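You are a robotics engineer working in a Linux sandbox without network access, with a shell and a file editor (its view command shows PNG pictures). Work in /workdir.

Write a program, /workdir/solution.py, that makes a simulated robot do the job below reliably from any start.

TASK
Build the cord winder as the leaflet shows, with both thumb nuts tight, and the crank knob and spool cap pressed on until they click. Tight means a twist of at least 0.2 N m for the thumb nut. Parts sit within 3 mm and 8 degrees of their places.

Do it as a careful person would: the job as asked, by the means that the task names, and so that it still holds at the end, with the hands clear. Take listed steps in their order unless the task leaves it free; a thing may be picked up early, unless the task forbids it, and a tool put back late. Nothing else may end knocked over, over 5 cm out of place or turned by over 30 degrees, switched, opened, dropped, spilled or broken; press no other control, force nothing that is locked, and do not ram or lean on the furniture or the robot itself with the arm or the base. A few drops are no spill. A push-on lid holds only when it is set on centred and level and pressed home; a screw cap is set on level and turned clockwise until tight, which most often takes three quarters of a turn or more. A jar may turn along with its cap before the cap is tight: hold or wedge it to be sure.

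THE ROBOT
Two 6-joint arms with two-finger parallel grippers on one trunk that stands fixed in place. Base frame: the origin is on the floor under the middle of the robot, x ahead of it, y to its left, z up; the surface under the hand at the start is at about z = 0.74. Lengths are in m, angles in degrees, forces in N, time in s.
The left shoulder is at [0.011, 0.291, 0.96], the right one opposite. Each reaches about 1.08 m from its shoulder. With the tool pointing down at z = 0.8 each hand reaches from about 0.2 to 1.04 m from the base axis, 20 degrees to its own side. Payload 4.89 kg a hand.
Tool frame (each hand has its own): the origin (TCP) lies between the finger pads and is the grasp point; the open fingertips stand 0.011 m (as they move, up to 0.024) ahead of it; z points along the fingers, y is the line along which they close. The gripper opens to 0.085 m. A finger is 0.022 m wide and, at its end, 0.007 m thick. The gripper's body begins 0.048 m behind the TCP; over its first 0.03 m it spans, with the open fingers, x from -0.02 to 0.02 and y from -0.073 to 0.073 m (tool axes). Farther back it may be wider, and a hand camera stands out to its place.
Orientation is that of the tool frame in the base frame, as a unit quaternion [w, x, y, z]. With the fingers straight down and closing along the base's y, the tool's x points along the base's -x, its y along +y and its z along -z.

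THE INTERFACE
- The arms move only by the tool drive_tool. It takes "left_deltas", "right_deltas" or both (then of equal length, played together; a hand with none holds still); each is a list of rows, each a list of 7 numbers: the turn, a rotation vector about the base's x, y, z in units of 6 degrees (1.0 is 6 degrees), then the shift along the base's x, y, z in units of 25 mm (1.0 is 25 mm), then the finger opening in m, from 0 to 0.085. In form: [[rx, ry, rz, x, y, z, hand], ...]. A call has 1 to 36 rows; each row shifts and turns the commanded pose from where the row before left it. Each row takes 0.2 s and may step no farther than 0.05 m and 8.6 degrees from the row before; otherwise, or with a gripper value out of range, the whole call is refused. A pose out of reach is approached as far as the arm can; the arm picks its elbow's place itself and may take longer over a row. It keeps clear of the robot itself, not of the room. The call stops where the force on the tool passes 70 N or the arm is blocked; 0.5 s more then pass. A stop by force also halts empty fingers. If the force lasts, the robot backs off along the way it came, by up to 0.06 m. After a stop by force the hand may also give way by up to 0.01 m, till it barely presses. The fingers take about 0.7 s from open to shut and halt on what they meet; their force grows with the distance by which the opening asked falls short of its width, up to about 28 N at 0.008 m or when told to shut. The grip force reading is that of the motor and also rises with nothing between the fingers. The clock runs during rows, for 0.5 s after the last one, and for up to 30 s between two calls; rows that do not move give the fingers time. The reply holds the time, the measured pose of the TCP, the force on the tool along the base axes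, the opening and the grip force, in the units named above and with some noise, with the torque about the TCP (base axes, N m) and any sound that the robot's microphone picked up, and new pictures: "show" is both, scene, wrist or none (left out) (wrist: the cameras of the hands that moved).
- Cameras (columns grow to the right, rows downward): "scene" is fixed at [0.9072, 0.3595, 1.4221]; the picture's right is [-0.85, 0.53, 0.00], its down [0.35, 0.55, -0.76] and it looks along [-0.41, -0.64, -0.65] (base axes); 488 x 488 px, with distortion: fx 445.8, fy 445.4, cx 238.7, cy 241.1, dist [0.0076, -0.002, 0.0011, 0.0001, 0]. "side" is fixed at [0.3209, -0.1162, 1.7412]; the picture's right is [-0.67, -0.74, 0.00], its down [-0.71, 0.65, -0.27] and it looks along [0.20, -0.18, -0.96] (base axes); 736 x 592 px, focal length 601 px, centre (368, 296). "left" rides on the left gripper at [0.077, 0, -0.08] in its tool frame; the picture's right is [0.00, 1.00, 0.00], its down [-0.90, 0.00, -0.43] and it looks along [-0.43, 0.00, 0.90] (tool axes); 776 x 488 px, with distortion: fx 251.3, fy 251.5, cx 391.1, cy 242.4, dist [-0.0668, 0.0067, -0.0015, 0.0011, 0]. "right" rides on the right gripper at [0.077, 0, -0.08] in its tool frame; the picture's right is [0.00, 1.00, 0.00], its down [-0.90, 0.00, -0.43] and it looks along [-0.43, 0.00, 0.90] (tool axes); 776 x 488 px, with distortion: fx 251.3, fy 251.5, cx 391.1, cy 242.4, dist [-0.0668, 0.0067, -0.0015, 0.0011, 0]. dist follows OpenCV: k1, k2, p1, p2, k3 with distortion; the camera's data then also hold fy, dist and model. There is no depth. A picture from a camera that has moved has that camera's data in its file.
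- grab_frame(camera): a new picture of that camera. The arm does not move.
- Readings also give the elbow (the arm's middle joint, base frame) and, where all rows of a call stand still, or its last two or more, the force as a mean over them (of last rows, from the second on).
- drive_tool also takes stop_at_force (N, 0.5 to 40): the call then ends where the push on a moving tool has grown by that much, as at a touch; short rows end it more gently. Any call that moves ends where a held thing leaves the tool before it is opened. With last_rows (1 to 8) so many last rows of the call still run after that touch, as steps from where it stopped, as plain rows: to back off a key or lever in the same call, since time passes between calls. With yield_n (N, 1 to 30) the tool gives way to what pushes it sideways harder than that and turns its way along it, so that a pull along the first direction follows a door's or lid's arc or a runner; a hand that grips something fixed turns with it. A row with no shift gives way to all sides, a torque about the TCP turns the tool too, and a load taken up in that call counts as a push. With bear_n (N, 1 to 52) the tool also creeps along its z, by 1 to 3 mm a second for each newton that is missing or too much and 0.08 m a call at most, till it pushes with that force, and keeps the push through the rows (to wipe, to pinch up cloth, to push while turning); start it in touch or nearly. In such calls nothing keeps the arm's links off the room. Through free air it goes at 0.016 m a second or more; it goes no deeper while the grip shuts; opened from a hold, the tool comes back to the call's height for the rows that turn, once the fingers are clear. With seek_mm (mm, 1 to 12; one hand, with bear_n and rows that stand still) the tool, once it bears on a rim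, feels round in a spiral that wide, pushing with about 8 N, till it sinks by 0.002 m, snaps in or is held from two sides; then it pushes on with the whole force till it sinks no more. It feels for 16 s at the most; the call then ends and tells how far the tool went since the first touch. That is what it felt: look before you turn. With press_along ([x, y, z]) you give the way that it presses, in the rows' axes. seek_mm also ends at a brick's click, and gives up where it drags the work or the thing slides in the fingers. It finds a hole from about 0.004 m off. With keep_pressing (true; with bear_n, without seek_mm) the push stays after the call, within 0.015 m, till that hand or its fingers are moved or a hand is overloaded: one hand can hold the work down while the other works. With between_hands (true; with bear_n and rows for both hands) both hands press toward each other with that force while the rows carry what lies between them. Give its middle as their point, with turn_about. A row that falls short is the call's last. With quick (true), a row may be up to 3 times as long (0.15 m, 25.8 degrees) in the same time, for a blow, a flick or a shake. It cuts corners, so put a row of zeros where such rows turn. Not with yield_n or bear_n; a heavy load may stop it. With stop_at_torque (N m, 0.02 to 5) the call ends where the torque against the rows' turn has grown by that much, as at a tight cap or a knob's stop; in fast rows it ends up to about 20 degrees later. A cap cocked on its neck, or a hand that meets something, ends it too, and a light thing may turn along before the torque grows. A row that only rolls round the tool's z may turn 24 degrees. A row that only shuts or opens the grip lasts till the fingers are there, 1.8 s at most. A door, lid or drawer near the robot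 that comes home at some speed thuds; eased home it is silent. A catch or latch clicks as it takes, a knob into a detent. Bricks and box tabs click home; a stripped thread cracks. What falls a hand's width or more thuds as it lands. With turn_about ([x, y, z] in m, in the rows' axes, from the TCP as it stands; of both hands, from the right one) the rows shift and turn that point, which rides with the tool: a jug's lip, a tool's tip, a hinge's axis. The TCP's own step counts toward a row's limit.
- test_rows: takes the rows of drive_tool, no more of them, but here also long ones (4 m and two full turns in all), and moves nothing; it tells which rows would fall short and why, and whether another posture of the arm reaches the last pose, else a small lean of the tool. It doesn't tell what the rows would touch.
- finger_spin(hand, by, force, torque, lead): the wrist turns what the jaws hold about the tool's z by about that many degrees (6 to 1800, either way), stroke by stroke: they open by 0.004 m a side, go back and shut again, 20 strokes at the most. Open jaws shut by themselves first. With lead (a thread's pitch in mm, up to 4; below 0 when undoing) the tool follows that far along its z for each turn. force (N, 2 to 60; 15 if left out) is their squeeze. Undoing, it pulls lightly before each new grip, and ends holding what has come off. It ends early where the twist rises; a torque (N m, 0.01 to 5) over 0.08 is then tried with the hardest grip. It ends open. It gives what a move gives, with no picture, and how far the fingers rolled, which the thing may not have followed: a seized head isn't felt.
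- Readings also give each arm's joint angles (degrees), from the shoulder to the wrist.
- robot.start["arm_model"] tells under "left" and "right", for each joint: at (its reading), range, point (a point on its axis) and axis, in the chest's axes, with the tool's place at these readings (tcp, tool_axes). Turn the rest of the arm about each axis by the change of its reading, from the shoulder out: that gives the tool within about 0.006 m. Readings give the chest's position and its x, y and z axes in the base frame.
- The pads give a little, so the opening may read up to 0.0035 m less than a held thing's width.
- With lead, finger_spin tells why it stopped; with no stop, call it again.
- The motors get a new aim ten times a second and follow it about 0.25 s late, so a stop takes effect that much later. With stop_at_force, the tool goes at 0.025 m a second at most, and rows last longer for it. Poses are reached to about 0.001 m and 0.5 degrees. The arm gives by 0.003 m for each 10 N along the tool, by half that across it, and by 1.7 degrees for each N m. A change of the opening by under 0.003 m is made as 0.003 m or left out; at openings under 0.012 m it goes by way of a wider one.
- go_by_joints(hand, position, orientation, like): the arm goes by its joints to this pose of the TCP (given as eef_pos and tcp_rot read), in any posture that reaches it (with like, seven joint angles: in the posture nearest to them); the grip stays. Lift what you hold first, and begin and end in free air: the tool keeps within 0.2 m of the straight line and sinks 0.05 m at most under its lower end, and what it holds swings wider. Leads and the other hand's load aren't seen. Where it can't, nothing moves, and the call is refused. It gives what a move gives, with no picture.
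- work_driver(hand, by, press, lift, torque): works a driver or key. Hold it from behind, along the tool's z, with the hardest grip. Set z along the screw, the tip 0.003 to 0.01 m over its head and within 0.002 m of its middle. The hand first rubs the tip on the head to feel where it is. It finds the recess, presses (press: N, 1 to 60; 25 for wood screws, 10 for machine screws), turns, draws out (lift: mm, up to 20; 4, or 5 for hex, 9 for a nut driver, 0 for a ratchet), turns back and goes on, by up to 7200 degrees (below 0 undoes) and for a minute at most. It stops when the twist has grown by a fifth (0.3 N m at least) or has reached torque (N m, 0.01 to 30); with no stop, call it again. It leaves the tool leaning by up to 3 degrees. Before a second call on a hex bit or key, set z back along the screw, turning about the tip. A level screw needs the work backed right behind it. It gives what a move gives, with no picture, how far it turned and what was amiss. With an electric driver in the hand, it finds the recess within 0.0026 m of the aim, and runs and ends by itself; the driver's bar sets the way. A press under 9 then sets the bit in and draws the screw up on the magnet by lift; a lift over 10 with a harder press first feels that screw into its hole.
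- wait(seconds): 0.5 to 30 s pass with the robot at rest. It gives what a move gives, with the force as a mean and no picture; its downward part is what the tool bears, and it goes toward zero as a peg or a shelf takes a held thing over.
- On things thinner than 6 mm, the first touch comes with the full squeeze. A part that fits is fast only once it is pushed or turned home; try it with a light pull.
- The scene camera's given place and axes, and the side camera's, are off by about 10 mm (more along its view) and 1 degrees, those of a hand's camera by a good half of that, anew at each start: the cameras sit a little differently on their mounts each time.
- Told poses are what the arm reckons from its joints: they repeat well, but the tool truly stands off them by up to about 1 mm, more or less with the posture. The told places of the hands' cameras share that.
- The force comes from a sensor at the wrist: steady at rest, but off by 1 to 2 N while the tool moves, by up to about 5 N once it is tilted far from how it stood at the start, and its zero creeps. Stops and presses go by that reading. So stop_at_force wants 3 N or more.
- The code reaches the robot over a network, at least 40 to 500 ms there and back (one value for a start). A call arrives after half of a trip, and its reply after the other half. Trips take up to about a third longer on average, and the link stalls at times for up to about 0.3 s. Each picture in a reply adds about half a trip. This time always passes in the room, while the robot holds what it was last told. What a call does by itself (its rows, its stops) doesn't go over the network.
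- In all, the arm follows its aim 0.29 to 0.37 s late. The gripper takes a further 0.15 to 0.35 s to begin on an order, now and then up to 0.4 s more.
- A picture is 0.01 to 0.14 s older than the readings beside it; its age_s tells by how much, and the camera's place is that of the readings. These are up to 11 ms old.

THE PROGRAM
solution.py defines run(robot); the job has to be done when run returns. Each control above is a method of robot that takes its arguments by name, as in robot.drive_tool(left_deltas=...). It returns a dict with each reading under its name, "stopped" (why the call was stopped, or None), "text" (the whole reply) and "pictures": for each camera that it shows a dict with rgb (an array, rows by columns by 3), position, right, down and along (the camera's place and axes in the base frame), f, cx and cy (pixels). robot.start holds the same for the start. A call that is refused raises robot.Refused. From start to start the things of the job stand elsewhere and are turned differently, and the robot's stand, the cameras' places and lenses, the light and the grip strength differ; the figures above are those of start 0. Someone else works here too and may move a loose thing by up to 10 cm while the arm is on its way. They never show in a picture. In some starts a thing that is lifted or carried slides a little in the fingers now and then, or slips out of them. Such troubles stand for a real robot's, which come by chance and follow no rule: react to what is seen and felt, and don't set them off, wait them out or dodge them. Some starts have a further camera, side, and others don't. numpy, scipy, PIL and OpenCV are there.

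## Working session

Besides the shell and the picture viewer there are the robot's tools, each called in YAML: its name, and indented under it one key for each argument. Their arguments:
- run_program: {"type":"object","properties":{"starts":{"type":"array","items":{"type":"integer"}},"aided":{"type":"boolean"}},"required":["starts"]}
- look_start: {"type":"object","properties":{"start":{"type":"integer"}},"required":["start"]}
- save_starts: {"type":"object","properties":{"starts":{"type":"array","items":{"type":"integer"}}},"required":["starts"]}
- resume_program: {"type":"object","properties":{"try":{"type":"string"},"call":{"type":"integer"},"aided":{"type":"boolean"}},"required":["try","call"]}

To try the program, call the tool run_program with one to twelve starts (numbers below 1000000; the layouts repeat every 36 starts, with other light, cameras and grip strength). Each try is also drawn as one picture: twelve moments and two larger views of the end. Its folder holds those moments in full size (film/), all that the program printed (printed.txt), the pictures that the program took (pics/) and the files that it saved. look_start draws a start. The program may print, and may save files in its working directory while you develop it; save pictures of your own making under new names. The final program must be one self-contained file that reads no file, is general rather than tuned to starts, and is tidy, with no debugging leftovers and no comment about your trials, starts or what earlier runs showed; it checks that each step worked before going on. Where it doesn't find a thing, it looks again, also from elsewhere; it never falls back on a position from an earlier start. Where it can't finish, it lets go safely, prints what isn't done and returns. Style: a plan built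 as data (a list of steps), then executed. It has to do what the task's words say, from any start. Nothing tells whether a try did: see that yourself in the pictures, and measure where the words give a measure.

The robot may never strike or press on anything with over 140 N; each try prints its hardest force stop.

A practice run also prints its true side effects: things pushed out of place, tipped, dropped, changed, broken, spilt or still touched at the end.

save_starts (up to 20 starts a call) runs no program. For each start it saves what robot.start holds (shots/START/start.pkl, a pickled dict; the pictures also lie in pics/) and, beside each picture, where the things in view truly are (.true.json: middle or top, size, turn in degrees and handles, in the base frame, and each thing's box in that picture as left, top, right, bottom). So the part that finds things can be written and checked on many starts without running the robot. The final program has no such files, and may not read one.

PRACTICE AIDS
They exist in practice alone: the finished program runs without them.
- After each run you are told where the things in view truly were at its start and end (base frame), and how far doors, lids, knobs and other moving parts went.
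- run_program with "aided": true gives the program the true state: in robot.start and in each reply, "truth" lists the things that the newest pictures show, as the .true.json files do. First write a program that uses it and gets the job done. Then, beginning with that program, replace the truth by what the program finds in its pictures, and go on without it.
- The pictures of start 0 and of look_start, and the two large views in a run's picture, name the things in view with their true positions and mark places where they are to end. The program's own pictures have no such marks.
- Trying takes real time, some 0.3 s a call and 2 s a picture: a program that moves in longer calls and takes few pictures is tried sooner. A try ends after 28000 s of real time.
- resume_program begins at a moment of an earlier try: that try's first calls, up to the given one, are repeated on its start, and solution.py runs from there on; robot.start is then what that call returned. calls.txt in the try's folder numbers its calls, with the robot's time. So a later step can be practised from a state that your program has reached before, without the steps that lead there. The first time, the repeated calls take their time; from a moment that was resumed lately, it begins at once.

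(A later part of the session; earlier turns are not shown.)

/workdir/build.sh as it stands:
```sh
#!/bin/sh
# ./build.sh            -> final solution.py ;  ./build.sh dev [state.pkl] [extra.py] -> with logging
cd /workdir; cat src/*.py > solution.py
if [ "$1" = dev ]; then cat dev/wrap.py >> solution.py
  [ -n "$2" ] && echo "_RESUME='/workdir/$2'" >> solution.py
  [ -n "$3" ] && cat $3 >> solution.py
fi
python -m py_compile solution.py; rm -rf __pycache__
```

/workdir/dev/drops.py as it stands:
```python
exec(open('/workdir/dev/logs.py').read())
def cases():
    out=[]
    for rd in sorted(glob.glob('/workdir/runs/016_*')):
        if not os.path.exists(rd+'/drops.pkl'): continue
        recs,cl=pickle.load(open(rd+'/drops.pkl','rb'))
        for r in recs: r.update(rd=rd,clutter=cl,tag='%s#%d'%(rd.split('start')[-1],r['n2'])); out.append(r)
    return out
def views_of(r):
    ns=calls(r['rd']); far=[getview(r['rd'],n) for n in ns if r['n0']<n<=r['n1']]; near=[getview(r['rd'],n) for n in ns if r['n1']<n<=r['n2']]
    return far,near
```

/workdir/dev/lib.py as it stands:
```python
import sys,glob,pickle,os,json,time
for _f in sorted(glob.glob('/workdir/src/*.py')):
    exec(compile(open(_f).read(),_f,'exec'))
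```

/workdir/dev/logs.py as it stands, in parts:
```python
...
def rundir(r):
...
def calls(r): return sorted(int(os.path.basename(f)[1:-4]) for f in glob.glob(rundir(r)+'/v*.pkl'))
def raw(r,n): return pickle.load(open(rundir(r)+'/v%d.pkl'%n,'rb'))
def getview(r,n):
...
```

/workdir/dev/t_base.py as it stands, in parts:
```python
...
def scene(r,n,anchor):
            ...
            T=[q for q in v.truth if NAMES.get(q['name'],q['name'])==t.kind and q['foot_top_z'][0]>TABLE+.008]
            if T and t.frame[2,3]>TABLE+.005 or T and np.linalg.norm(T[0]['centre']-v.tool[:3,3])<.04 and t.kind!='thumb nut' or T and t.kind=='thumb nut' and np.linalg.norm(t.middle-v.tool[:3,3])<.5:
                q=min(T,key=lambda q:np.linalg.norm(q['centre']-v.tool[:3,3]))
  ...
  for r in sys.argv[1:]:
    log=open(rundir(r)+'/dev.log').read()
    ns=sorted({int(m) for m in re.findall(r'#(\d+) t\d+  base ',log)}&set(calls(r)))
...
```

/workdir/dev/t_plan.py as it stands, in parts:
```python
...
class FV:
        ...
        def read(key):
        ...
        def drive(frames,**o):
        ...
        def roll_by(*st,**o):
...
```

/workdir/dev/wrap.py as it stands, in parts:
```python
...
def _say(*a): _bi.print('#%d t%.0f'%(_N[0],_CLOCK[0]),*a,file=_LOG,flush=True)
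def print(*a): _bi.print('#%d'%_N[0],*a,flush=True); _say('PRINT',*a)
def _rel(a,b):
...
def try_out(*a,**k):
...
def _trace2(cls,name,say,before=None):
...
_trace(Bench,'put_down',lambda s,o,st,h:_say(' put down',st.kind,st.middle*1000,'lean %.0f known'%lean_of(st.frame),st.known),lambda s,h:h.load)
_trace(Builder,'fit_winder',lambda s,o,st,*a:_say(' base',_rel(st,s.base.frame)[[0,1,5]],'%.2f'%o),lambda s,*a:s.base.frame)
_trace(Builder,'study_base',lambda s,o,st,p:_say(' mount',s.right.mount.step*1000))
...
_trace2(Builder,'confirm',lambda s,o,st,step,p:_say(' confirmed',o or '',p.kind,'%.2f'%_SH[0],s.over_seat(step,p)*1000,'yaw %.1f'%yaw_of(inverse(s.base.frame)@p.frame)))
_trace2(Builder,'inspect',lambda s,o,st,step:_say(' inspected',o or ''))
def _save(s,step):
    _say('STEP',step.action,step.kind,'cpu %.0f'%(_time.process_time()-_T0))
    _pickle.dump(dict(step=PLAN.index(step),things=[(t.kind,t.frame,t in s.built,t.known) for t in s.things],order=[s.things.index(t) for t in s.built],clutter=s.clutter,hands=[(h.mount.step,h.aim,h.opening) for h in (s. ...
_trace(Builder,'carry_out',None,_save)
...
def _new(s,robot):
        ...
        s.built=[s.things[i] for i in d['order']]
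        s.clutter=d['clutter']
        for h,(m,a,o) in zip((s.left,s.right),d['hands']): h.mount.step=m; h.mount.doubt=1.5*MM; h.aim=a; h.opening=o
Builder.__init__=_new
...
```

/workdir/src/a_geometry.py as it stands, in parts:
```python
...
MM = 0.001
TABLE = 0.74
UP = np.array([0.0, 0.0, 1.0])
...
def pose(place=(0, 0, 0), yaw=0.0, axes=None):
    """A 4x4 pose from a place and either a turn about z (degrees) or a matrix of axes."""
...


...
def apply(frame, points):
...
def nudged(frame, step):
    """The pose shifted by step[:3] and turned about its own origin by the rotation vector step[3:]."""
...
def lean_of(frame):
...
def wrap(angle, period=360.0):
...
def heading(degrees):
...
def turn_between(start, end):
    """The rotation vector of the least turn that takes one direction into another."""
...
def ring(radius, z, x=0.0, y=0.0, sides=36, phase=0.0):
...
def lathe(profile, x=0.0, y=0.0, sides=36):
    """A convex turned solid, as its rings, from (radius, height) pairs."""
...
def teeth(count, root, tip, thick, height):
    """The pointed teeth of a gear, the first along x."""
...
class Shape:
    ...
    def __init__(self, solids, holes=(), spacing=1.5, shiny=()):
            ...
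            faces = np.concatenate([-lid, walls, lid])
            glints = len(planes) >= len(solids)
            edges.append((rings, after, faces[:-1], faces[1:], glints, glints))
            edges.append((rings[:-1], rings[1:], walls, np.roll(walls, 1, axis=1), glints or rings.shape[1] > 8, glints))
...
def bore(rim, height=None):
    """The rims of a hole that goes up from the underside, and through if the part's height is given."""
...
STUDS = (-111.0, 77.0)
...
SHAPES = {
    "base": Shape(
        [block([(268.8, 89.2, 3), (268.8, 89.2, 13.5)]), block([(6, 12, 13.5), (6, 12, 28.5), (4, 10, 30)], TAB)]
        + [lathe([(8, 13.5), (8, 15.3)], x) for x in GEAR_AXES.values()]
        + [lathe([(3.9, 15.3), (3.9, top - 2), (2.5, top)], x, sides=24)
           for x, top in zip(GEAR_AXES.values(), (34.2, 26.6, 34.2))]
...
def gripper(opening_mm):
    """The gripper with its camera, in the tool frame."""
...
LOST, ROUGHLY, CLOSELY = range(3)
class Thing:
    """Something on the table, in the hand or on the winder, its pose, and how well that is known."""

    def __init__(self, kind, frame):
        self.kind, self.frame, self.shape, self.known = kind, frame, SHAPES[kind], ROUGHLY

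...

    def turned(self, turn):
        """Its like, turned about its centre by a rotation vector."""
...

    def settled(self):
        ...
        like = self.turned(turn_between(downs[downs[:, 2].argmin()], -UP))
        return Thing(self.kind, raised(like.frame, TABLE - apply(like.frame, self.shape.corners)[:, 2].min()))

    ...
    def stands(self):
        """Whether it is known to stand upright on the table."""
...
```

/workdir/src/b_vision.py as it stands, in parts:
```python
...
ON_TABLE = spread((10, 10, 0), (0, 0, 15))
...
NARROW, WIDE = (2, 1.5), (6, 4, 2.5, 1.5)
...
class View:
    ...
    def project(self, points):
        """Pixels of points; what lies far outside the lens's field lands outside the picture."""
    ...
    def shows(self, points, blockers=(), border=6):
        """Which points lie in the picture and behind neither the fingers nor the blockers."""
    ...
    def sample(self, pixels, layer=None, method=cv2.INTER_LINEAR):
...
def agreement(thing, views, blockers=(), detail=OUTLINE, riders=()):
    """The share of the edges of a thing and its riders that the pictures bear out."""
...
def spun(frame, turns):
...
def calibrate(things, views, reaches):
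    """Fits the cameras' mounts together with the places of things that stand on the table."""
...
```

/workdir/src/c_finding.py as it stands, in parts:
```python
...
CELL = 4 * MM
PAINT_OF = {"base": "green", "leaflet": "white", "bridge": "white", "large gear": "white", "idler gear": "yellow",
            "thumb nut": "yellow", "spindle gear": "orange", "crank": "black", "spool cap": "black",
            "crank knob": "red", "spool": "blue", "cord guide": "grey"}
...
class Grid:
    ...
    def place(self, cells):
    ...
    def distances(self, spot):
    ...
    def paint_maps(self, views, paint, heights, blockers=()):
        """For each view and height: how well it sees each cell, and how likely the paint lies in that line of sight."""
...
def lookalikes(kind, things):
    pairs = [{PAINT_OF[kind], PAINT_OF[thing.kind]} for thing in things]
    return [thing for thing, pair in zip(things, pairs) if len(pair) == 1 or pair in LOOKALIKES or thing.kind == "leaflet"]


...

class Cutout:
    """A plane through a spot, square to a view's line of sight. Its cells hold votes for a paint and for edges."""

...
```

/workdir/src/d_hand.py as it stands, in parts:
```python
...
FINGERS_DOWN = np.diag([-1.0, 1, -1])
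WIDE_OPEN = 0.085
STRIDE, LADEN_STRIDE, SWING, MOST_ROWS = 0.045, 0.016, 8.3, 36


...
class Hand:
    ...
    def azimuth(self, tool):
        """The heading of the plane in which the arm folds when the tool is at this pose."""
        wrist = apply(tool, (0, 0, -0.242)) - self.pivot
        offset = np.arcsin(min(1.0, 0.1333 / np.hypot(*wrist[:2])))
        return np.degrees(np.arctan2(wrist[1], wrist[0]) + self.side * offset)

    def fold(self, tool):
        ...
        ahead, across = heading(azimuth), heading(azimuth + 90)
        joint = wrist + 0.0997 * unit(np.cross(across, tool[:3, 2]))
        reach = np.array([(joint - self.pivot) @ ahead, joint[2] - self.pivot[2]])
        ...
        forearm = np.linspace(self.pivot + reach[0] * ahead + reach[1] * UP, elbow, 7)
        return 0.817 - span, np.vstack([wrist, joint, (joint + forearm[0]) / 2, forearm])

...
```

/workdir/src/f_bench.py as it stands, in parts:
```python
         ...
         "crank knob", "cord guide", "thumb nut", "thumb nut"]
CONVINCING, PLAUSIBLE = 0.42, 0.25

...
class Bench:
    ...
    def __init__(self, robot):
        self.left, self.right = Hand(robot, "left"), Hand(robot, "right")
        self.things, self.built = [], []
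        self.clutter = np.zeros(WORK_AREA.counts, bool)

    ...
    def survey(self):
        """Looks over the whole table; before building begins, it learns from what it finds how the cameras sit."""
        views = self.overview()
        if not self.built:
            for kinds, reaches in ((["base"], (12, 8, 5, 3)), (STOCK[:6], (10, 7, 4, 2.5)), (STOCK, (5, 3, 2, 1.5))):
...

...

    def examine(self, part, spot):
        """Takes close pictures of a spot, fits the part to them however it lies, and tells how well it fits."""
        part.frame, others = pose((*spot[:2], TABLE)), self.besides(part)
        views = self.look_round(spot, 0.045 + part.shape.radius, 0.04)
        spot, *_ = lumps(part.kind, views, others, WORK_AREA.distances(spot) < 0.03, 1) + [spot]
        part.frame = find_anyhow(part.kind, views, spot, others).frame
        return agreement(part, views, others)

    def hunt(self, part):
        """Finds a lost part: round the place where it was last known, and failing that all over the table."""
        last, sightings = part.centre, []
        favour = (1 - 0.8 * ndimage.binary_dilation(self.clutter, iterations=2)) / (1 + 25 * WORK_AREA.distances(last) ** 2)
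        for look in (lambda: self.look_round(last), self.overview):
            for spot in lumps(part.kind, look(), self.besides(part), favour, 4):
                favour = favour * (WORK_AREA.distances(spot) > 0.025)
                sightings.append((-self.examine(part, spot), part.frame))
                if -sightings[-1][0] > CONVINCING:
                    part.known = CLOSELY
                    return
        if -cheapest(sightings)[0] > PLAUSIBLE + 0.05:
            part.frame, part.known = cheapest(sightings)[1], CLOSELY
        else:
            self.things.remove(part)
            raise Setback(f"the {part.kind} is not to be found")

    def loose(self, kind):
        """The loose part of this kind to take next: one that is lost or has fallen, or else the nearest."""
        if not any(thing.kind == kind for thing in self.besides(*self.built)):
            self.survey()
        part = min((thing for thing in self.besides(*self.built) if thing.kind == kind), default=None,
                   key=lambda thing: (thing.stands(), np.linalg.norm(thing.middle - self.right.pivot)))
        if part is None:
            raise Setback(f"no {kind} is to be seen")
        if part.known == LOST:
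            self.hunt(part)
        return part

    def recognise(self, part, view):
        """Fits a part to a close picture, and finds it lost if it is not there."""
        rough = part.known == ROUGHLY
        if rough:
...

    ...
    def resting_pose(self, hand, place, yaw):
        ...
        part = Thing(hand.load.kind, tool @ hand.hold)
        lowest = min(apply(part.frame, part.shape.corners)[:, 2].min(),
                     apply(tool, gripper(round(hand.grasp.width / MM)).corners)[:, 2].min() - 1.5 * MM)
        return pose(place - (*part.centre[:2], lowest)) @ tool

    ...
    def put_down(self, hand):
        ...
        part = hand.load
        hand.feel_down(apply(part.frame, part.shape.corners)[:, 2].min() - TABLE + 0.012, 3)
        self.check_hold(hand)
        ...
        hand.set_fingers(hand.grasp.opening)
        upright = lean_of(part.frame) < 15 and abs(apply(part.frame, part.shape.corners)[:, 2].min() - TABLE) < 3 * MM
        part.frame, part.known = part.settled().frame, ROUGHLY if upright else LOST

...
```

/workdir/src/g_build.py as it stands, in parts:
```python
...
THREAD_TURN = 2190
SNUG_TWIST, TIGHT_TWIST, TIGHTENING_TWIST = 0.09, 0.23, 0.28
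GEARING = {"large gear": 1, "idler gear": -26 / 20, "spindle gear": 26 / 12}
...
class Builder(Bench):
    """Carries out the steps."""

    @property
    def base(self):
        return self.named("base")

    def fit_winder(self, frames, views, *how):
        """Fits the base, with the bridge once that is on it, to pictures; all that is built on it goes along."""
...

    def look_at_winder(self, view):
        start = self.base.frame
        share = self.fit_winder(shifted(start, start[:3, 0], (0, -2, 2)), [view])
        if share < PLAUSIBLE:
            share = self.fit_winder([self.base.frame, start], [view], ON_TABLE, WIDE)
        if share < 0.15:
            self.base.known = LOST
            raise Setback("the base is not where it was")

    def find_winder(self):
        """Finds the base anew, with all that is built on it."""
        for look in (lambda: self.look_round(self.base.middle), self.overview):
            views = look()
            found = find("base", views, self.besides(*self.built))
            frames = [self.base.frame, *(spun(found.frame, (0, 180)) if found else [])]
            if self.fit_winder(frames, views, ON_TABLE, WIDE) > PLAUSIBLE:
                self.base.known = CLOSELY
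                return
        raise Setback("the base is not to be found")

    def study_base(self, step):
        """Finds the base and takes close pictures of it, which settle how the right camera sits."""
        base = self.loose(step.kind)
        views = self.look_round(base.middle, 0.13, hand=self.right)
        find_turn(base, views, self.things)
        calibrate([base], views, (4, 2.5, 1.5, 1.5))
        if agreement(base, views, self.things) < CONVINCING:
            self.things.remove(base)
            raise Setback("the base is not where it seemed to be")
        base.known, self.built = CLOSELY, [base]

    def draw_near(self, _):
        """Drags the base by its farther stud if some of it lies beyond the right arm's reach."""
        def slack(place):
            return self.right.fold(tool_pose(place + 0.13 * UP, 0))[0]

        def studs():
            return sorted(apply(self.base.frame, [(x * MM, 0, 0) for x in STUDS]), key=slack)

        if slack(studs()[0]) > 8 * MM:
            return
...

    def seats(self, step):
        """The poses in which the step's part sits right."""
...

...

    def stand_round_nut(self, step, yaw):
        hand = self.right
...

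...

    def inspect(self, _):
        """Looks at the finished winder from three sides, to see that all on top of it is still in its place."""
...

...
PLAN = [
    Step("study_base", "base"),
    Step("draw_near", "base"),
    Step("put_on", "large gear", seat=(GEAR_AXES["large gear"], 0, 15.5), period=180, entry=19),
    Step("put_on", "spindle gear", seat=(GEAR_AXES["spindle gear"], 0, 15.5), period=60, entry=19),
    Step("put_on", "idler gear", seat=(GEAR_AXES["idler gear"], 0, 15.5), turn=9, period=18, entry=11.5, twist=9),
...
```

```bash
cd /workdir && cat > dev/t_hunt.py <<'EOF'
exec(open('/workdir/dev/drops.py').read())
import time,re
cs=cases(); sel=sys.argv[1:]
if sel and sel[0] in '01': cs=cs[int(sel[0])::2]; half=int(sel[0]); sel=sel[1:]
else: half=None
def cover(b,views,known):
    pts=apply(b.frame,b.shape.skin)
    return np.array([(v.shows(pts,known)*v.sample(v.project(pts)[None],v.painted(PAINT_OF[b.kind]))[0]).mean() for v in views])
def lumpscores(kind,views,known,favour,most):
    heights, seen, painted = np.arange(6, 100, 6) * MM, 0, 0
    for weights, paints in WORK_AREA.paint_maps(views, PAINT_OF[kind], heights, lookalikes(kind, known)):
        seen, painted = seen + (weights > 0.05), painted + (weights > 0.05) * paints
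    size = min(0.5 * SHAPES[kind].radius, 15 * MM) / CELL
    filled = ndimage.gaussian_filter((painted / np.maximum(seen, 3)) ** 3, (0.7, size, size))
    filled *= 1 - 5 * heights[:, None, None]
    best, found = filled.max(0) * favour, []
    while len(found) < most and best.max() > 0.02:
        row, column = np.unravel_index(best.argmax(), best.shape)
        found.append((np.r_[WORK_AREA.place((row, column)), TABLE + heights[filled[:, row, column].argmax()]],best.max()))
        cv2.circle(best, (int(column), int(row)), int(SHAPES[kind].radius / CELL + 5), 0, -1)
    return found
for r in cs:
    if sel and r['tag'] not in sel and r['kind'].replace(' ','_') not in sel: continue
    far,near=views_of(r); k=r['kind']; known=[t for i,t in enumerate(near[0].things) if i!=r['index']]; tc=np.array(r['truth']['centre'])
    fav=(1-.8*ndimage.binary_dilation(r['clutter'],iterations=2))/(1+25*WORK_AREA.distances(r['place'])**2); L=lumpscores(k,far,known,fav,4)
    d=[np.linalg.norm((p-tc)[:2])*1000 for p,s in L]; rank=int(np.argmin(d)) if d else -1
    spot,*_=lumps(k,near,known,WORK_AREA.distances(r['spot'])<.03,1)+[r['spot']]
    b=find_anyhow(k,near,spot,known)
    tilt=r['truth']['tilt']; tilt=min(tilt,180-tilt) if k in SAME_BOTH_WAYS_UP else tilt
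    e=(b.middle-tc)*1000; bad=np.abs(e).max()>2.5 or abs(lean_of(b.frame)-tilt)>5
    print('%-7s %-12s tilt %3d rank %d [%s] agr %.2f cover %s %s'%(r['tag'],k,tilt,rank,' '.join('%.2f'%s for p,s in L),agreement(b,near,known),(cover(b,near,known)*100).astype(int),'BAD %s'%e if bad else ''),flush=True)
if half is not None:
    log=open(rundir('17_2')+'/dev.log').read()
    for m in list(re.finditer(r'#(\d+) t\d+  examined thumb nut \[(.*?)\]',log))[half::2]:
        n=int(m.group(1)); spot=np.array(m.group(2).split(),float)/1000; k='thumb nut'
        near=[getview('17_2',q) for q in [c for c in calls('17_2') if c<=n][-3:]]; d=raw('17_2',n)
        known=[t for i,t in enumerate(near[-1].things) if t.kind!=k or i in d['built']]
        spot,*_=lumps(k,near,known,WORK_AREA.distances(spot)<.03,1)+[spot]
        b=find_anyhow(k,near,spot,known)
        print('17_2#%d zzz'%n,b.middle*1000,'agr %.2f cover %s'%(agreement(b,near,known),(cover(b,near,known)*100).astype(int)),flush=True)
EOF
export OMP_NUM_THREADS=1 OPENBLAS_NUM_THREADS=1; (python dev/t_hunt.py 0 > /tmp/h0.txt 2>&1 & python dev/t_hunt.py 1 > /tmp/h1.txt 2>&1; wait); cat /tmp/h0.txt /tmp/h1.txt | sort -k2,3 | sed 's/  */ /g'
```

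```text
6#89 bridge tilt 90 rank 0 [0.22 0.07 0.03 0.02] agr 0.37 cover [91 13 35] BAD [-1.1 -2.8 -0.2]
9#40 bridge tilt 0 rank 0 [0.62 0.11 0.03] agr 0.57 cover [88 47 81] 
6#33 cord guide tilt 90 rank 0 [0.32 0.08 0.06 0.05] agr 0.61 cover [49 57 58] 
9#54 cord guide tilt 0 rank 0 [0.25 0.11 0.09 0.08] agr 0.69 cover [75 64 60] 
6#47 crank knob tilt 0 rank 0 [0.41 0.03 0.02] agr 0.79 cover [58 74 76] 
9#68 idler gear tilt 0 rank 0 [0.72 0.09 0.08 0.05] agr 0.64 cover [38 53 54] 
6#75 large gear tilt 0 rank 0 [0.70 0.07 0.07 0.06] agr 0.53 cover [79 83 83] 
9#96 spindle gear tilt 0 rank 0 [0.23] agr 0.52 cover [62 71 79] 
9#82 spool tilt 0 rank 0 [0.43 0.07 0.06 0.03] agr 0.70 cover [86 85 66] 
6#61 spool cap tilt 180 rank 0 [0.27 0.15 0.12 0.12] agr 0.90 cover [86 78 75] 
14#33 bridge tilt 4 rank 0 [0.63 0.15] agr 0.87 cover [64 89 45] 
28#33 bridge tilt 0 rank 0 [0.45 0.12 0.04] agr 0.75 cover [49 91 48] 
32#33 bridge tilt 0 rank 0 [0.64 0.11 0.04] agr 0.70 cover [80 81 51] 
22#47 cord guide tilt 90 rank 0 [0.37 0.08 0.06 0.06] agr 0.47 cover [70 85 65] 
26#72 cord guide tilt 90 rank 0 [0.35 0.08 0.07 0.07] agr 0.51 cover [88 71 74] 
28#47 cord guide tilt 90 rank 0 [0.34 0.11 0.07 0.05] agr 0.66 cover [80 67 76] 
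32#89 cord guide tilt 0 rank 0 [0.24 0.02] agr 0.59 cover [64 63 81] 
28#61 crank tilt 0 rank 0 [0.20 0.06 0.04 0.03] agr 0.75 cover [66 81 84] 
6#117 crank tilt 0 rank 0 [0.32 0.03 0.03 0.03] agr 0.63 cover [63 68 31] 
9#138 crank tilt 20 rank 0 [0.27 0.09 0.06 0.06] agr 0.58 cover [72 70 91] 
14#47 idler gear tilt 0 rank 0 [0.75 0.06 0.06 0.06] agr 0.59 cover [82 83 72] 
22#61 idler gear tilt 0 rank 0 [0.76 0.09 0.07 0.06] agr 0.64 cover [53 80 83] 
6#103 idler gear tilt 0 rank 0 [0.74 0.11 0.08 0.08] agr 0.62 cover [77 76 60] 
14#61 large gear tilt 0 rank 0 [0.68 0.14 0.11 0.03] agr 0.56 cover [69 72 90] 
22#75 large gear tilt 0 rank 0 [0.71 0.11 0.06 0.05] agr 0.60 cover [90 74 68] 
32#75 large gear tilt 0 rank 0 [0.71 0.16 0.14 0.13] agr 0.53 cover [81 86 88] 
9#124 large gear tilt 40 rank 0 [0.68 0.10 0.08 0.08] agr 0.51 cover [72 77 91] 
22#33 spindle gear tilt 100 rank 0 [0.34 0.07] agr 0.57 cover [82 86 90] 
26#47 spindle gear tilt 76 rank 0 [0.27 0.04] agr 0.54 cover [75 78 84] 
28#89 spindle gear tilt 0 rank 0 [0.26] agr 0.61 cover [60 70 74] 
32#61 spindle gear tilt 0 rank 0 [0.25] agr 0.59 cover [64 70 80] 
14#75 spool tilt 0 rank 0 [0.44 0.05 0.03 0.03] agr 0.68 cover [89 88 82] 
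6#145 spool tilt 33 rank 0 [0.54 0.06 0.06 0.04] agr 0.66 cover [92 73 78] 
28#75 spool cap tilt 180 rank 3 [0.20 0.14 0.10 0.09] agr 0.77 cover [34 76 78] 
32#47 spool cap tilt 180 rank 0 [0.50 0.10 0.09 0.08] agr 0.68 cover [86 83 44] 
9#110 spool cap tilt 12 rank 0 [0.35 0.12 0.10 0.09] agr 0.69 cover [ 0 78 80] 
22#89 thumb nut tilt 180 rank 0 [0.52 0.18 0.15 0.14] agr 0.44 cover [29 68 78] 
26#33 thumb nut tilt 90 rank 0 [0.37 0.19 0.16 0.15] agr 0.46 cover [58 49 63] 
6#131 thumb nut tilt 180 rank 0 [0.66 0.15 0.08 0.08] agr 0.49 cover [68 72 40] 
9#152 thumb nut tilt 0 rank 0 [0.52 0.17 0.12 0.12] agr 0.42 cover [21 86 75] 
22#103 crank tilt 90 rank 0 [0.29 0.08 0.05 0.03] agr 0.61 cover [58 88 84] 
32#104 crank tilt 90 rank 0 [0.34 0.10 0.05 0.03] agr 0.56 cover [89 85 58] 
22#133 crank knob tilt 0 rank 0 [0.36] agr 0.76 cover [55 78 87] 
28#117 crank knob tilt 90 rank 0 [0.42] agr 0.74 cover [84 79 82] 
32#132 crank knob tilt 90 rank 0 [0.46 0.03 0.03] agr 0.72 cover [72 75 91] 
32#146 idler gear tilt 0 rank 0 [0.62 0.03 0.03 0.03] agr 0.58 cover [59 80 80] 
22#119 spool tilt 31 rank 0 [0.56 0.09 0.04 0.04] agr 0.64 cover [87 86 88] 
28#103 spool tilt 90 rank 0 [0.20 0.04 0.02] agr 0.62 cover [56 76 79] 
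32#118 thumb nut tilt 180 rank 0 [0.53 0.21 0.19 0.15] agr 0.44 cover [65 69 79] 
17_2#181 zzz [ 745.2 -266.9 750.9] agr 0.38 cover [91 75 90]
17_2#201 zzz [ 868.4 -128.8 762.1] agr 0.44 cover [0 0 0]
17_2#208 zzz [ 745.3 -266.4 750.9] agr 0.42 cover [90 74 92]
17_2#236 zzz [ 866.6 -135.8 763.9] agr 0.42 cover [0 0 0]
17_2#243 zzz [ 745. -266.6 750.9] agr 0.38 cover [91 74 89]
17_2#276 zzz [ 744.8 -266.7 750.9] agr 0.37 cover [91 75 88]
17_2#310 zzz [ 865.1 -123.9 761.8] agr 0.21 cover [0 0 0]
17_2#216 zzz [1079. 29.8 766.6] agr 0.13 cover [64 0 26]
17_2#249 zzz [1084.8 32.2 750.9] agr 0.24 cover [53 0 60]
17_2#252 zzz [1087.1 38.1 748.4] agr 0.37 cover [44 0 35]
17_2#212 zzz [1098.3 29.3 750.4] agr 0.14 cover [73 0 42]
17_2#246 zzz [1098.6 30.7 752.7] agr 0.25 cover [ 0 0 25]
17_2#286 zzz [1098.6 72.3 760.7] agr 0.19 cover [52 0 54]
17_2#280 zzz [1100. 80.1 754.6] agr 0.18 cover [75 0 81]
17_2#283 zzz [1101.2 85.5 754.2] agr 0.18 cover [81 0 74]
17_2#219 zzz [1137.8 -1.5 752.7] agr 0.04 cover [51 0 0]
17_2#303 zzz [846.4 32.7 752.7] agr 0.13 cover [26 18 0]
17_2#269 zzz [852.5 5.7 786.1] agr 0.44 cover [10 15 17]
17_2#198 zzz [854.3 2.1 788.4] agr 0.42 cover [21 27 20]
17_2#306 zzz [855. 290.7 762.1] agr 0.23 cover [66 75 85]
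17_2#314 zzz [855.2 290.4 761.8] agr 0.24 cover [71 78 72]
```

```bash
cd /workdir && cp -r src bak/src_020 && python - <<'EOF'
import re
def sub(path, old, new):
    s=open(path).read(); assert s.count(old)==1,(path,old,s.count(old)); open(path,'w').write(s.replace(old,new))
G,F,C='src/g_build.py','src/f_bench.py','src/c_finding.py'
sub(G,'''SNUG_TWIST, TIGHT_TWIST, TIGHTENING_TWIST = 0.09, 0.23, 0.28''','''SNUG_TWIST, TIGHT_TWIST, FIRM_TWIST = 0.09, 0.22, 0.28''')
s=open(G).read()
a=s.index('    def look_at_winder(self, view):'); b=s.index('    def seats(self, step):')
s=s[:a]+'''    def look_at_winder(self, view):
        if self.fit_winder([self.stand, self.base.frame], [view]) < PLAUSIBLE:
            self.base.known = LOST
            raise Setback("the base is not where it was")

    def find_winder(self):
        """Finds the base anew, with all that is built on it."""
        for look in (lambda: self.look_round(self.base.middle), self.overview):
            views = look()
            found = find("base", views, self.besides(*self.built))
            frames = [self.stand, *(spun(found.frame, (0, 180)) if found else [])]
            if self.fit_winder(frames, views, ON_TABLE, WIDE) > PLAUSIBLE:
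                self.base.known, self.stand = CLOSELY, self.base.frame
                return
        raise Setback("the base is not to be found")

    def draw_near(self, step):
        """Drags the base by its farther stud if some of it lies beyond the right arm's reach."""
        def slack(place):
            return self.right.fold(tool_pose(place + 0.13 * UP, 0))[0]

        def studs():
            return sorted(apply(self.loose(step.kind).frame, [(x * MM, 0, 0) for x in STUDS]), key=slack)

        if slack(studs()[0]) > 8 * MM:
            return
        hand = self.pick_up(self.base, lambda grasp: 100 * (
            np.linalg.norm((self.base.frame @ grasp.tool)[:2, 3] - studs()[0][:2]) > 0.05))
        (far, near), terrain, options = studs(), self.terrain(), []
        for aside in range(-45, 46, 15):
            pull = (18 * MM - slack(far)) / np.cos(np.radians(aside))
            goal = far - pull * heading(np.degrees(np.arctan2(*(far - self.right.pivot)[1::-1])) + aside)
            move = nudged(pose(goal), np.r_[0, 0, 0, turn_between(far - near, goal - near)]) @ pose(-far)
            options.append((terrain.crowding(apply(move @ self.base.frame, self.base.shape.skin)) + pull / 0.02, move))
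        hand.go(cheapest(options)[1] @ hand.aim, stride=4 * MM, stop_at_force=25)
        self.let_go(hand)
        self.clear_hands()
        self.survey()
        if slack(studs()[0]) < 8 * MM:
            raise Setback("the base is still too far off")

    def study_base(self, step):
        """Takes close pictures of the base, which settle where it stands and how the right camera sits."""
        base = self.loose(step.kind)
        views = self.look_round(base.middle, 0.13, hand=self.right)
        find_turn(base, views, self.things)
        calibrate(self.besides(self.named("leaflet")), self.surveyed + views, (4, 2.5, 1.5, 1.5))
        if agreement(base, views, self.things) < CONVINCING:
            self.things.remove(base)
            raise Setback("the base is not where it seemed to be")
        base.known, self.stand, self.built = CLOSELY, base.frame, [base]

'''+s[b:]
a=s.index('    def stand_round_nut(self, step, yaw):'); b=s.index('    def inspect(self, _):')
s=s[:a]+'''    def grip_nut(self, step, yaw, opening):
        """Takes a new grip on the nut that sits on the step's stud."""
        hand = self.right
        hand.set_fingers(hand.grasp.width + RELEASE_ROOM)
        self.fit_winder([self.stand, self.base.frame], [hand.look(self.at_seat(step, yaw))])
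        hand.settle(self.at_seat(step, yaw))
        hand.set_fingers(opening)
        if abs(hand.read("width") - hand.grasp.width) > 2.5 * MM:
            self.let_go(hand)
            raise Setback("the nut is not on its stud")

    def run_down(self, step, yaw, stroke, most):
        """Turns a nut briskly and lightly, stroke by stroke, until it is snug; tells how far it went."""
        hand, turned = self.right, 0
        loose, light = hand.grasp.width + 7 * MM, hand.grasp.width - 4 * MM
        self.grip_nut(step, yaw, light)
        while turned < most and not hand.roll_by((-stroke, light), stop_at_torque=SNUG_TWIST):
            turned += stroke
            hand.roll_by((0, loose), (stroke, loose), (0, light))
        return turned

    def tighten(self, step, yaw, stroke, twist):
        """Turns a nut slowly with the hardest grip, and tells whether it took this twist."""
        hand = self.right
        self.grip_nut(step, yaw, 0)
        stopped = hand.go(nudged(hand.aim, np.radians((0, 0, 0, 0, 0, -stroke))), swing=3, stop_at_torque=twist)
        self.let_go(hand)
        return "torque" in (stopped or "")

    def screw_on(self, step):
        hand, (first, last) = self.right, self.free_arc(step)
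        nut = self.bring_over(step, first - 5)
        self.lower(step)
        axis, stroke, turned = nut.frame[:3, 3], first - last, min(first - last - 10, 120)
        hand.drive([pose(axis, -turn) @ pose(-axis) @ hand.aim for turn in np.linspace(0, turned, 16)[1:]], bear_n=4)
        hand.load, nut.known, short = None, LOST, min(stroke, 75)
        while turned < THREAD_TURN + 900:
            turned += self.run_down(step, first, stroke, THREAD_TURN + 500 - turned) + short
            if self.tighten(step, first, short, TIGHT_TWIST):
                if turned + stroke < 0.7 * THREAD_TURN:
                    raise Impasse("the nut binds before it is down")
                self.tighten(step, first, short, FIRM_TWIST)
                return self.count_in(step, nut)
        raise Impasse("the nut does not get tight")

'''+s[b:]
open(G,'w').write(s)
sub(G,'''    Step("study_base", "base"),
    Step("draw_near", "base"),
''','''    Step("draw_near", "base"),
    Step("study_base", "base"),
''')
sub(G,'''    """Carries out the steps."""

''','''    """Carries out the steps."""

    stand = None  # where the base was found to stand; each fit to a single picture starts from there

''')
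sub(F,'''        self.things, self.built = [], []
''','''        self.things, self.built, self.surveyed = [], [], []
''')
sub(F,'''        views = self.overview()
        if not self.built:''','''        views = self.surveyed = self.overview()
        if not self.built:''')
s=open(F).read()
a=s.index('    def examine(self, part, spot):'); b=s.index('    def recognise(self, part, view):')
s=s[:a]+'''    def examine(self, part, spot):
        """Takes close pictures of a spot, fits the part to them however it lies, and tells how well it fits."""
        part.frame, others = pose((*spot[:2], TABLE)), self.besides(part)
        views = self.look_round(spot, 0.045 + part.shape.radius, 0.04)
        spot, *_ = lumps(part.kind, views, others, WORK_AREA.distances(spot) < 0.03, 1) + [spot]
        part.frame = find_anyhow(part.kind, views, spot, others).frame
        return agreement(part, views, others) * min(1, 2 * paint_share(part, views, others))

    def hunt(self, part):
        """Finds a lost part: round the place where it was last known, and failing that all over the table."""
        last, centre, sightings = part.frame, part.centre, []
        cluttered = ndimage.binary_dilation(self.clutter, iterations=2)
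        favour = (1 - 0.8 * cluttered) / (1 + 25 * WORK_AREA.distances(centre) ** 2)
        for look in (lambda: self.look_round(centre), self.overview):
            for spot in lumps(part.kind, look(), self.besides(part), favour, 4):
                favour = favour * (WORK_AREA.distances(spot) > 0.025)
                sightings.append((-self.examine(part, spot), part.frame))
                if -sightings[-1][0] > LIKELY:
                    part.known = CLOSELY
                    return
        if -cheapest(sightings)[0] < PLAUSIBLE:
            part.frame = last
            raise Setback(f"the {part.kind} is not to be found")
        part.frame, part.known = cheapest(sightings)[1], CLOSELY

    def loose(self, kind):
        """The loose part of this kind to take next: one that is lost or has fallen, or else the nearest."""
        def spares():
            return [thing for thing in self.besides(*self.built) if thing.kind == kind]

        if not spares():
            self.survey()
        if not spares():
            self.things.append(Thing(kind, pose((*WORK_AREA.place(WORK_AREA.counts / 2), TABLE)), LOST))
        part = min(spares(), key=lambda thing: (thing.stands(), np.linalg.norm(thing.middle - self.right.pivot)))
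        if part.known == LOST:
            self.hunt(part)
        return part

'''+s[b:]
open(F,'w').write(s)
sub(F,'CONVINCING, PLAUSIBLE = 0.42, 0.25','CONVINCING, LIKELY, PLAUSIBLE = 0.42, 0.32, 0.25  # shares of a thing\'s edges that pictures bear out')
sub('src/a_geometry.py','''    def __init__(self, kind, frame):
        self.kind, self.frame, self.shape, self.known = kind, frame, SHAPES[kind], ROUGHLY''','''    def __init__(self, kind, frame, known=ROUGHLY):
        self.kind, self.frame, self.shape, self.known = kind, frame, SHAPES[kind], known''')
sub(C,'''    best, found = filled.max(0) * favour, []
    while len(found) < most and best.max() > 0.02:''','''    best, found = filled.max(0) * (filled.max(0) > 0.05) * favour, []
    while len(found) < most and best.max() > 0:''')
sub(C,'''class Cutout:''','''def paint_share(thing, views, blockers):
    """The share of a thing's skin that the pictures show, and show in its paint."""
    skin, paint = apply(thing.frame, thing.shape.skin), PAINT_OF[thing.kind]
    return np.mean([view.shows(skin, blockers) * view.sample([view.project(skin)], view.painted(paint))
                    for view in views])


class Cutout:''')
EOF
awk 'length>120 {print FILENAME": "FNR": "$0}' src/*.py
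```

```text
src/a_geometry.py: 114:             edges.append((rings[:-1], rings[1:], walls, np.roll(walls, 1, axis=1), glints or rings.shape[1] > 8, glints))
src/a_geometry.py: 158:         return solids, np.average([solid.mean(0) for solid in solids], 0, [ConvexHull(solid).volume for solid in solids])
src/a_geometry.py: 223:         [lathe([(17.7, 0), (17.7, 10)], sides=40)] + teeth(20, 17.7, 21.8, 2.0, 10), bore(ring(4.2, 0, sides=24), 10), 2),
src/a_geometry.py: 231:         [rim for radius, x in ((3.5, -94), (9.7, -30), (8.7, 49.1), (3.5, 94)) for rim in bore(ring(radius, 0, x), 10)], 2),
src/a_geometry.py: 236:          block([(22, 13.9, 1.4), (22, 13.9, 11.5)], 20), lathe([(3, 14.1), (3, 28.7), (1.8, 30.2)], CRANK_ARM, sides=24)],
src/c_finding.py: 134:     return [thing for thing, pair in zip(things, pairs) if len(pair) == 1 or pair in LOOKALIKES or thing.kind == "leaflet"]
src/c_finding.py: 180:         votes = cv2.resize(np.float32(votes * [1, 1.5 * split, 1.5 * split]), shown.shape[:2], interpolation=cv2.INTER_AREA)
src/c_finding.py: 217:             votes[places[:, 2] - spot[2] + apply(trial.frame, trial.shape.corners)[:, 2].min() < TABLE - 3 * MM] = -np.inf
src/d_hand.py: 55:         rise = np.arctan2(*reach[::-1]) + np.arccos(np.clip((span ** 2 + 0.425 ** 2 - 0.392 ** 2) / (0.85 * span), -1, 1))
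src/e_planning.py: 25:     "bridge": [Grip(31.7, 1.8, 10, (0, 180)), Grip(10, -14, 14, (0, 180), nudged(pose(), (0, 0, 5 * MM, np.pi / 2, 0, 0)))],
src/e_planning.py: 36:     """The tool's pose in a part's frame and the width between the pads. Only a grasp with no drawback is for building."""
src/e_planning.py: 81:              + (np.abs(tips[:, 0]) - np.minimum(tips[:, 2], 6 * MM)) / (10 * MM) + np.where(blocked | (covered < 0.3), np.inf, 0))
src/f_bench.py: 242:         spots = sorted(((10 * np.linalg.norm(place - part.middle) + terrain.crowding(place + rim), place) for place in places
src/g_build.py: 311:             if part.kind not in GEARING and try_out(part, spun(part.frame, turns), views, self.things, riders=riders) < 0.2:
```

```bash
cd /workdir && cat > dev/sub.py <<'EOF'
def sub(path, old, new):
    s=open(path).read(); assert s.count(old)==1,(path,old,s.count(old)); open(path,'w').write(s.replace(old,new))
def between(path, start, end, new):
    s=open(path).read(); assert s.count(start)==1,(start,s.count(start)); a=s.index(start); b=s.index(end,a); open(path,'w').write(s[:a]+new+s[b:])
A,B,C,D,E,F,G=['/workdir/src/'+n+'.py' for n in 'a_geometry b_vision c_finding d_hand e_planning f_bench g_build'.split()]
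EOF
python - <<'EOF'
exec(open('/workdir/dev/sub.py').read())
sub(A,'''            glints = len(planes) >= len(solids)
''','''            glints, rounded = len(planes) >= len(solids), rings.shape[1] > 8
''')
sub(A,'glints or rings.shape[1] > 8, glints))','glints or rounded, glints))')
sub(A,'''        return solids, np.average([solid.mean(0) for solid in solids], 0, [ConvexHull(solid).volume for solid in solids])''',
'''        volumes = [ConvexHull(solid).volume for solid in solids]
        return solids, np.average([solid.mean(0) for solid in solids], 0, volumes)''')
sub(A,'''teeth(20, 17.7, 21.8, 2.0, 10), bore(''','''teeth(20, 17.7, 21.8, 2.0, 10),
        bore(''')
sub(A,'''        [rim for radius, x in ((3.5, -94), (9.7, -30), (8.7, 49.1), (3.5, 94)) for rim in bore(ring(radius, 0, x), 10)], 2),''',
'''        [rim for radius, x in ((3.5, -94), (9.7, -30), (8.7, 49.1), (3.5, 94))
         for rim in bore(ring(radius, 0, x), 10)], 2),''')
sub(A,'''11.5)], 20), lathe([(3, 14.1)''','''11.5)], 20),
         lathe([(3, 14.1)''')
sub(C,'''    pairs = [{PAINT_OF[kind], PAINT_OF[thing.kind]} for thing in things]
    return [thing for thing, pair in zip(things, pairs) if len(pair) == 1 or pair in LOOKALIKES or thing.kind == "leaflet"]''',
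'''    """The things whose paint may be taken for this kind's; the leaflet shows all paints."""
    alike = [{PAINT_OF[kind]}, *LOOKALIKES]
    return [thing for thing in things if {PAINT_OF[kind], PAINT_OF[thing.kind]} in alike or thing.kind == "leaflet"]''')
sub(C,'''        votes = cv2.resize(np.float32(votes * [1, 1.5 * split, 1.5 * split]), shown.shape[:2], interpolation=cv2.INTER_AREA)''',
'''        votes = np.float32(votes * [1, 1.5 * split, 1.5 * split])
        votes = cv2.resize(votes, shown.shape[:2], interpolation=cv2.INTER_AREA)''')
sub(C,'''            votes[places[:, 2] - spot[2] + apply(trial.frame, trial.shape.corners)[:, 2].min() < TABLE - 3 * MM] = -np.inf''',
'''            votes[places[:, 2] - spot[2] + trial.foot < TABLE - 3 * MM] = -np.inf''')
sub(A,'''    def turned(self, turn):''','''    @property
    def foot(self):
        return apply(self.frame, self.shape.corners)[:, 2].min()

    def turned(self, turn):''')
sub(A,'TABLE - apply(like.frame, self.shape.corners)[:, 2].min()))','TABLE - like.foot))')
sub(F,'''        lowest = min(apply(part.frame, part.shape.corners)[:, 2].min(),
                     apply(tool, gripper(round(hand.grasp.width / MM)).corners)[:, 2].min() - 1.5 * MM)''',
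'''        lowest = min(part.foot, apply(tool, gripper(round(hand.grasp.width / MM)).corners)[:, 2].min() - 1.5 * MM)''')
sub(F,'hand.feel_down(apply(part.frame, part.shape.corners)[:, 2].min() - TABLE + 0.012, 3)','hand.feel_down(part.foot - TABLE + 0.012, 3)')
sub(F,'abs(apply(part.frame, part.shape.corners)[:, 2].min() - TABLE) < 3 * MM','abs(part.foot - TABLE) < 3 * MM')
sub(D,'''        rise = np.arctan2(*reach[::-1]) + np.arccos(np.clip((span ** 2 + 0.425 ** 2 - 0.392 ** 2) / (0.85 * span), -1, 1))
        elbow = self.pivot + 0.425 * (np.cos(rise) * ahead + np.sin(rise) * UP)''',
'''        bend = np.arccos(np.clip((span ** 2 + UPPER_ARM ** 2 - FOREARM ** 2) / (2 * UPPER_ARM * span), -1, 1))
        rise = np.arctan2(*reach[::-1]) + bend
        elbow = self.pivot + UPPER_ARM * (np.cos(rise) * ahead + np.sin(rise) * UP)''')
sub(D,'return 0.817 - span,','return UPPER_ARM + FOREARM - span,')
sub(D,'WIDE_OPEN = 0.085\n','WIDE_OPEN = 0.085\nUPPER_ARM, FOREARM, WRIST_ASIDE, WRIST_LINK, WRIST_TO_TOOL = 0.425, 0.392, 0.1333, 0.0997, 0.242\n')
sub(D,'wrist = apply(tool, (0, 0, -0.242)) - self.pivot','wrist = apply(tool, (0, 0, -WRIST_TO_TOOL)) - self.pivot')
sub(D,'min(1.0, 0.1333 /','min(1.0, WRIST_ASIDE /')
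sub(D,'apply(tool, (0, 0, -0.242))','apply(tool, (0, 0, -WRIST_TO_TOOL))')
sub(D,'wrist + 0.0997 *','wrist + WRIST_LINK *')
sub(E,'''(0, 180)), Grip(10, -14, 14,''','''(0, 180)),
               Grip(10, -14, 14,''')
sub(E,'''"""The tool's pose in a part's frame and the width between the pads. Only a grasp with no drawback is for building."""''',
'''"""The tool's pose in a part's frame and the width between the pads. A grasp for building has no drawback."""''')
sub(E,''' / (10 * MM) + np.where(blocked | (covered < 0.3), np.inf, 0))''',''' / (10 * MM))
    costs[blocked | (covered < 0.3)] = np.inf''')
sub(F,'''        spots = sorted(((10 * np.linalg.norm(place - part.middle) + terrain.crowding(place + rim), place) for place in places
                        if 0.45 < np.hypot(*(place - self.right.pivot)[:2]) < 0.84), key=lambda spot: spot[0])
        options = []
        for cost, place in spots:''','''        spots = [(10 * np.linalg.norm(place - part.middle) + terrain.crowding(place + rim), place)
                 for place in places if 0.45 < np.hypot(*(place - self.right.pivot)[:2]) < 0.84]
        options = []
        for cost, place in sorted(spots, key=lambda spot: spot[0]):''')
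sub(G,'''            if part.kind not in GEARING and try_out(part, spun(part.frame, turns), views, self.things, riders=riders) < 0.2:''',
'''            frames = spun(part.frame, turns)
            if part.kind not in GEARING and try_out(part, frames, views, self.things, riders=riders) < 0.2:''')
sub('/workdir/dev/wrap.py',"_trace2(Builder,'inspect'","_trace2(Builder,'look_at_winder',lambda s,o,st,v:o and _say(' LOOK',o))\n_trace2(Builder,'inspect'")
sub('/workdir/dev/wrap.py',"_say(' base',_rel(st,s.base.frame)[[0,1,5]],'%.2f'%o),lambda s,*a:s.base.frame)","_say(' base',_rel(st,s.base.frame)[[0,1,5]],'%.2f'%o),lambda s,*a:s.stand)")
sub('/workdir/dev/wrap.py',"        s.clutter=d['clutter']\n","        s.clutter=d['clutter']; s.stand=d.get('stand',s.base.frame if s.built else None)\n")
sub('/workdir/dev/wrap.py',"clutter=s.clutter,","clutter=s.clutter,stand=s.stand,")
EOF
awk 'length>120 {print FILENAME": "FNR": "$0}' src/*.py; ./build.sh dev; cat dev/t_plan.py | head -60
```

```text
# kinematic stand-in: runs the whole plan on a layout without vision, checking reach, roll and collisions
exec(open('/workdir/dev/logs.py').read())
import io,contextlib
from collections import Counter
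def layout(n):
    T=[]
    for f in glob.glob('/workdir/shots/%d/pics/*.true.json'%n): T+=json.load(open(f))['things']
    th=truth_things([{'truth':T}]); cl=np.zeros(WORK_AREA.counts,bool)
    for f in ('/workdir/runs/005_start%d/stock.pkl'%n,'/workdir/dev/stock/%d.pkl'%n):
        if os.path.exists(f):
            s,cl=pickle.load(open(f,'rb')); return [Thing(k,fr) for k,fr in s],cl
    return th,cl
class FV:
    def __init__(s,t): s.tool=t
G=globals(); G['fit']=G['find_turn']=G['calibrate']=G['find']=lambda *a,**k:None; G['agreement']=lambda *a,**k:1
def _try(thing,frames,*a,**k):
    if len(frames)<20: thing.frame=frames[0]
    elif len(frames)==36: thing.frame=frames[16]
    else: return 0
    return 1
G['try_out']=_try
Hand.frame=property(lambda s:s.__dict__.get('aim',np.eye(4)))
def fake(n,change=None,steps=None,verbose=False):
    things,cl=layout(n); start=pickle.load(open('/workdir/shots/%d/start.pkl'%n,'rb'))
    class Rb: pass
    Rb.start=start; b=Builder(Rb); b.things,b.clutter=things,cl; b.notes=[]; b.rows=0
    b.survey=lambda:None
    b.hunt=lambda p:(setattr(p,'known',CLOSELY),b.log.append('/hunt'))
    if change: change(b)
    def patch(h):
        h.aim=tool_pose((0.36,0.52*h.side,1.05),0) if h.side>0 else tool_pose((.69,-.36,1.05),0)
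        def read(key):
            if key=='width': return h.grasp.width if h.load else h.fw
            return np.zeros(3)
        h.read=read; h.fw=0
        def drive(frames,**o):
            other=[t for t in b.things if t is not h.load]
            for f in frames[::-1]:
                b.rows+=1
                sl,arm=h.fold(f)
                if not 0<sl<.62: b.notes.append('%s reach %.0f %s'%(b.now,sl*1000,h.name))
                if abs(h.roll(f))>168: b.notes.append('%s roll'%b.now)
                body=apply(f,gripper(round(max(h.opening,h.grasp.width if h.load else h.fw)/MM)).skin[::7])
                if body[:,2].min()<TABLE: b.notes.append('%s hits table %.0f'%(b.now,(body[:,2].min()-TABLE)*1000))
                for t in other:
                    if np.linalg.norm(t.middle-f[:3,3])>t.shape.radius+(.5 if t.kind=="leaflet" else .16): continue
                    if h.opening==0 and not h.load: continue
                    d=t.shape.distance(apply(inverse(t.frame),body)).min(); da=t.shape.distance(apply(inverse(t.frame),arm)).min()
                    if d<(1 if t.kind!='leaflet' else 8)*MM and t is not b.target: b.notes.append('%s hits %s %.0f'%(b.now,t.kind,d*1000))
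                    if da<.058: b.notes.append('%s arm hits %s %.0f'%(b.now,t.kind,da*1000))
                    if h.load and t not in b.built and not o:
                        d=t.shape.distance(apply(inverse(t.frame)@f@h.hold,h.load.shape.skin[::9])).min()
                        if d<MM: b.notes.append('%s load hits %s %.0f'%(b.now,t.kind,d*1000))
            h.aim=frames[-1]
            if h.load: h.load.frame=h.aim@h.hold
            return 'torque' if 'stop_at_torque' in o else None
        h.drive=drive; h.view=lambda:FV(h.aim)
        def feel(depth,force=4,stride=0):
            if h.load and b.mode=='seat': drive([raised(h.aim,b.step.catch*MM-b.over_seat(b.step,h.load)[2])],x=1); h.clicked=b.step.kind=='spool cap'
            elif h.load and force<10: drive([raised(h.aim,max(TABLE-apply(h.load.frame,h.load.shape.corners)[:,2].min(),TABLE+.0002-apply(h.aim,gripper(round(h.grasp.width/MM)).corners)[:,2].min()))],x=1)
```

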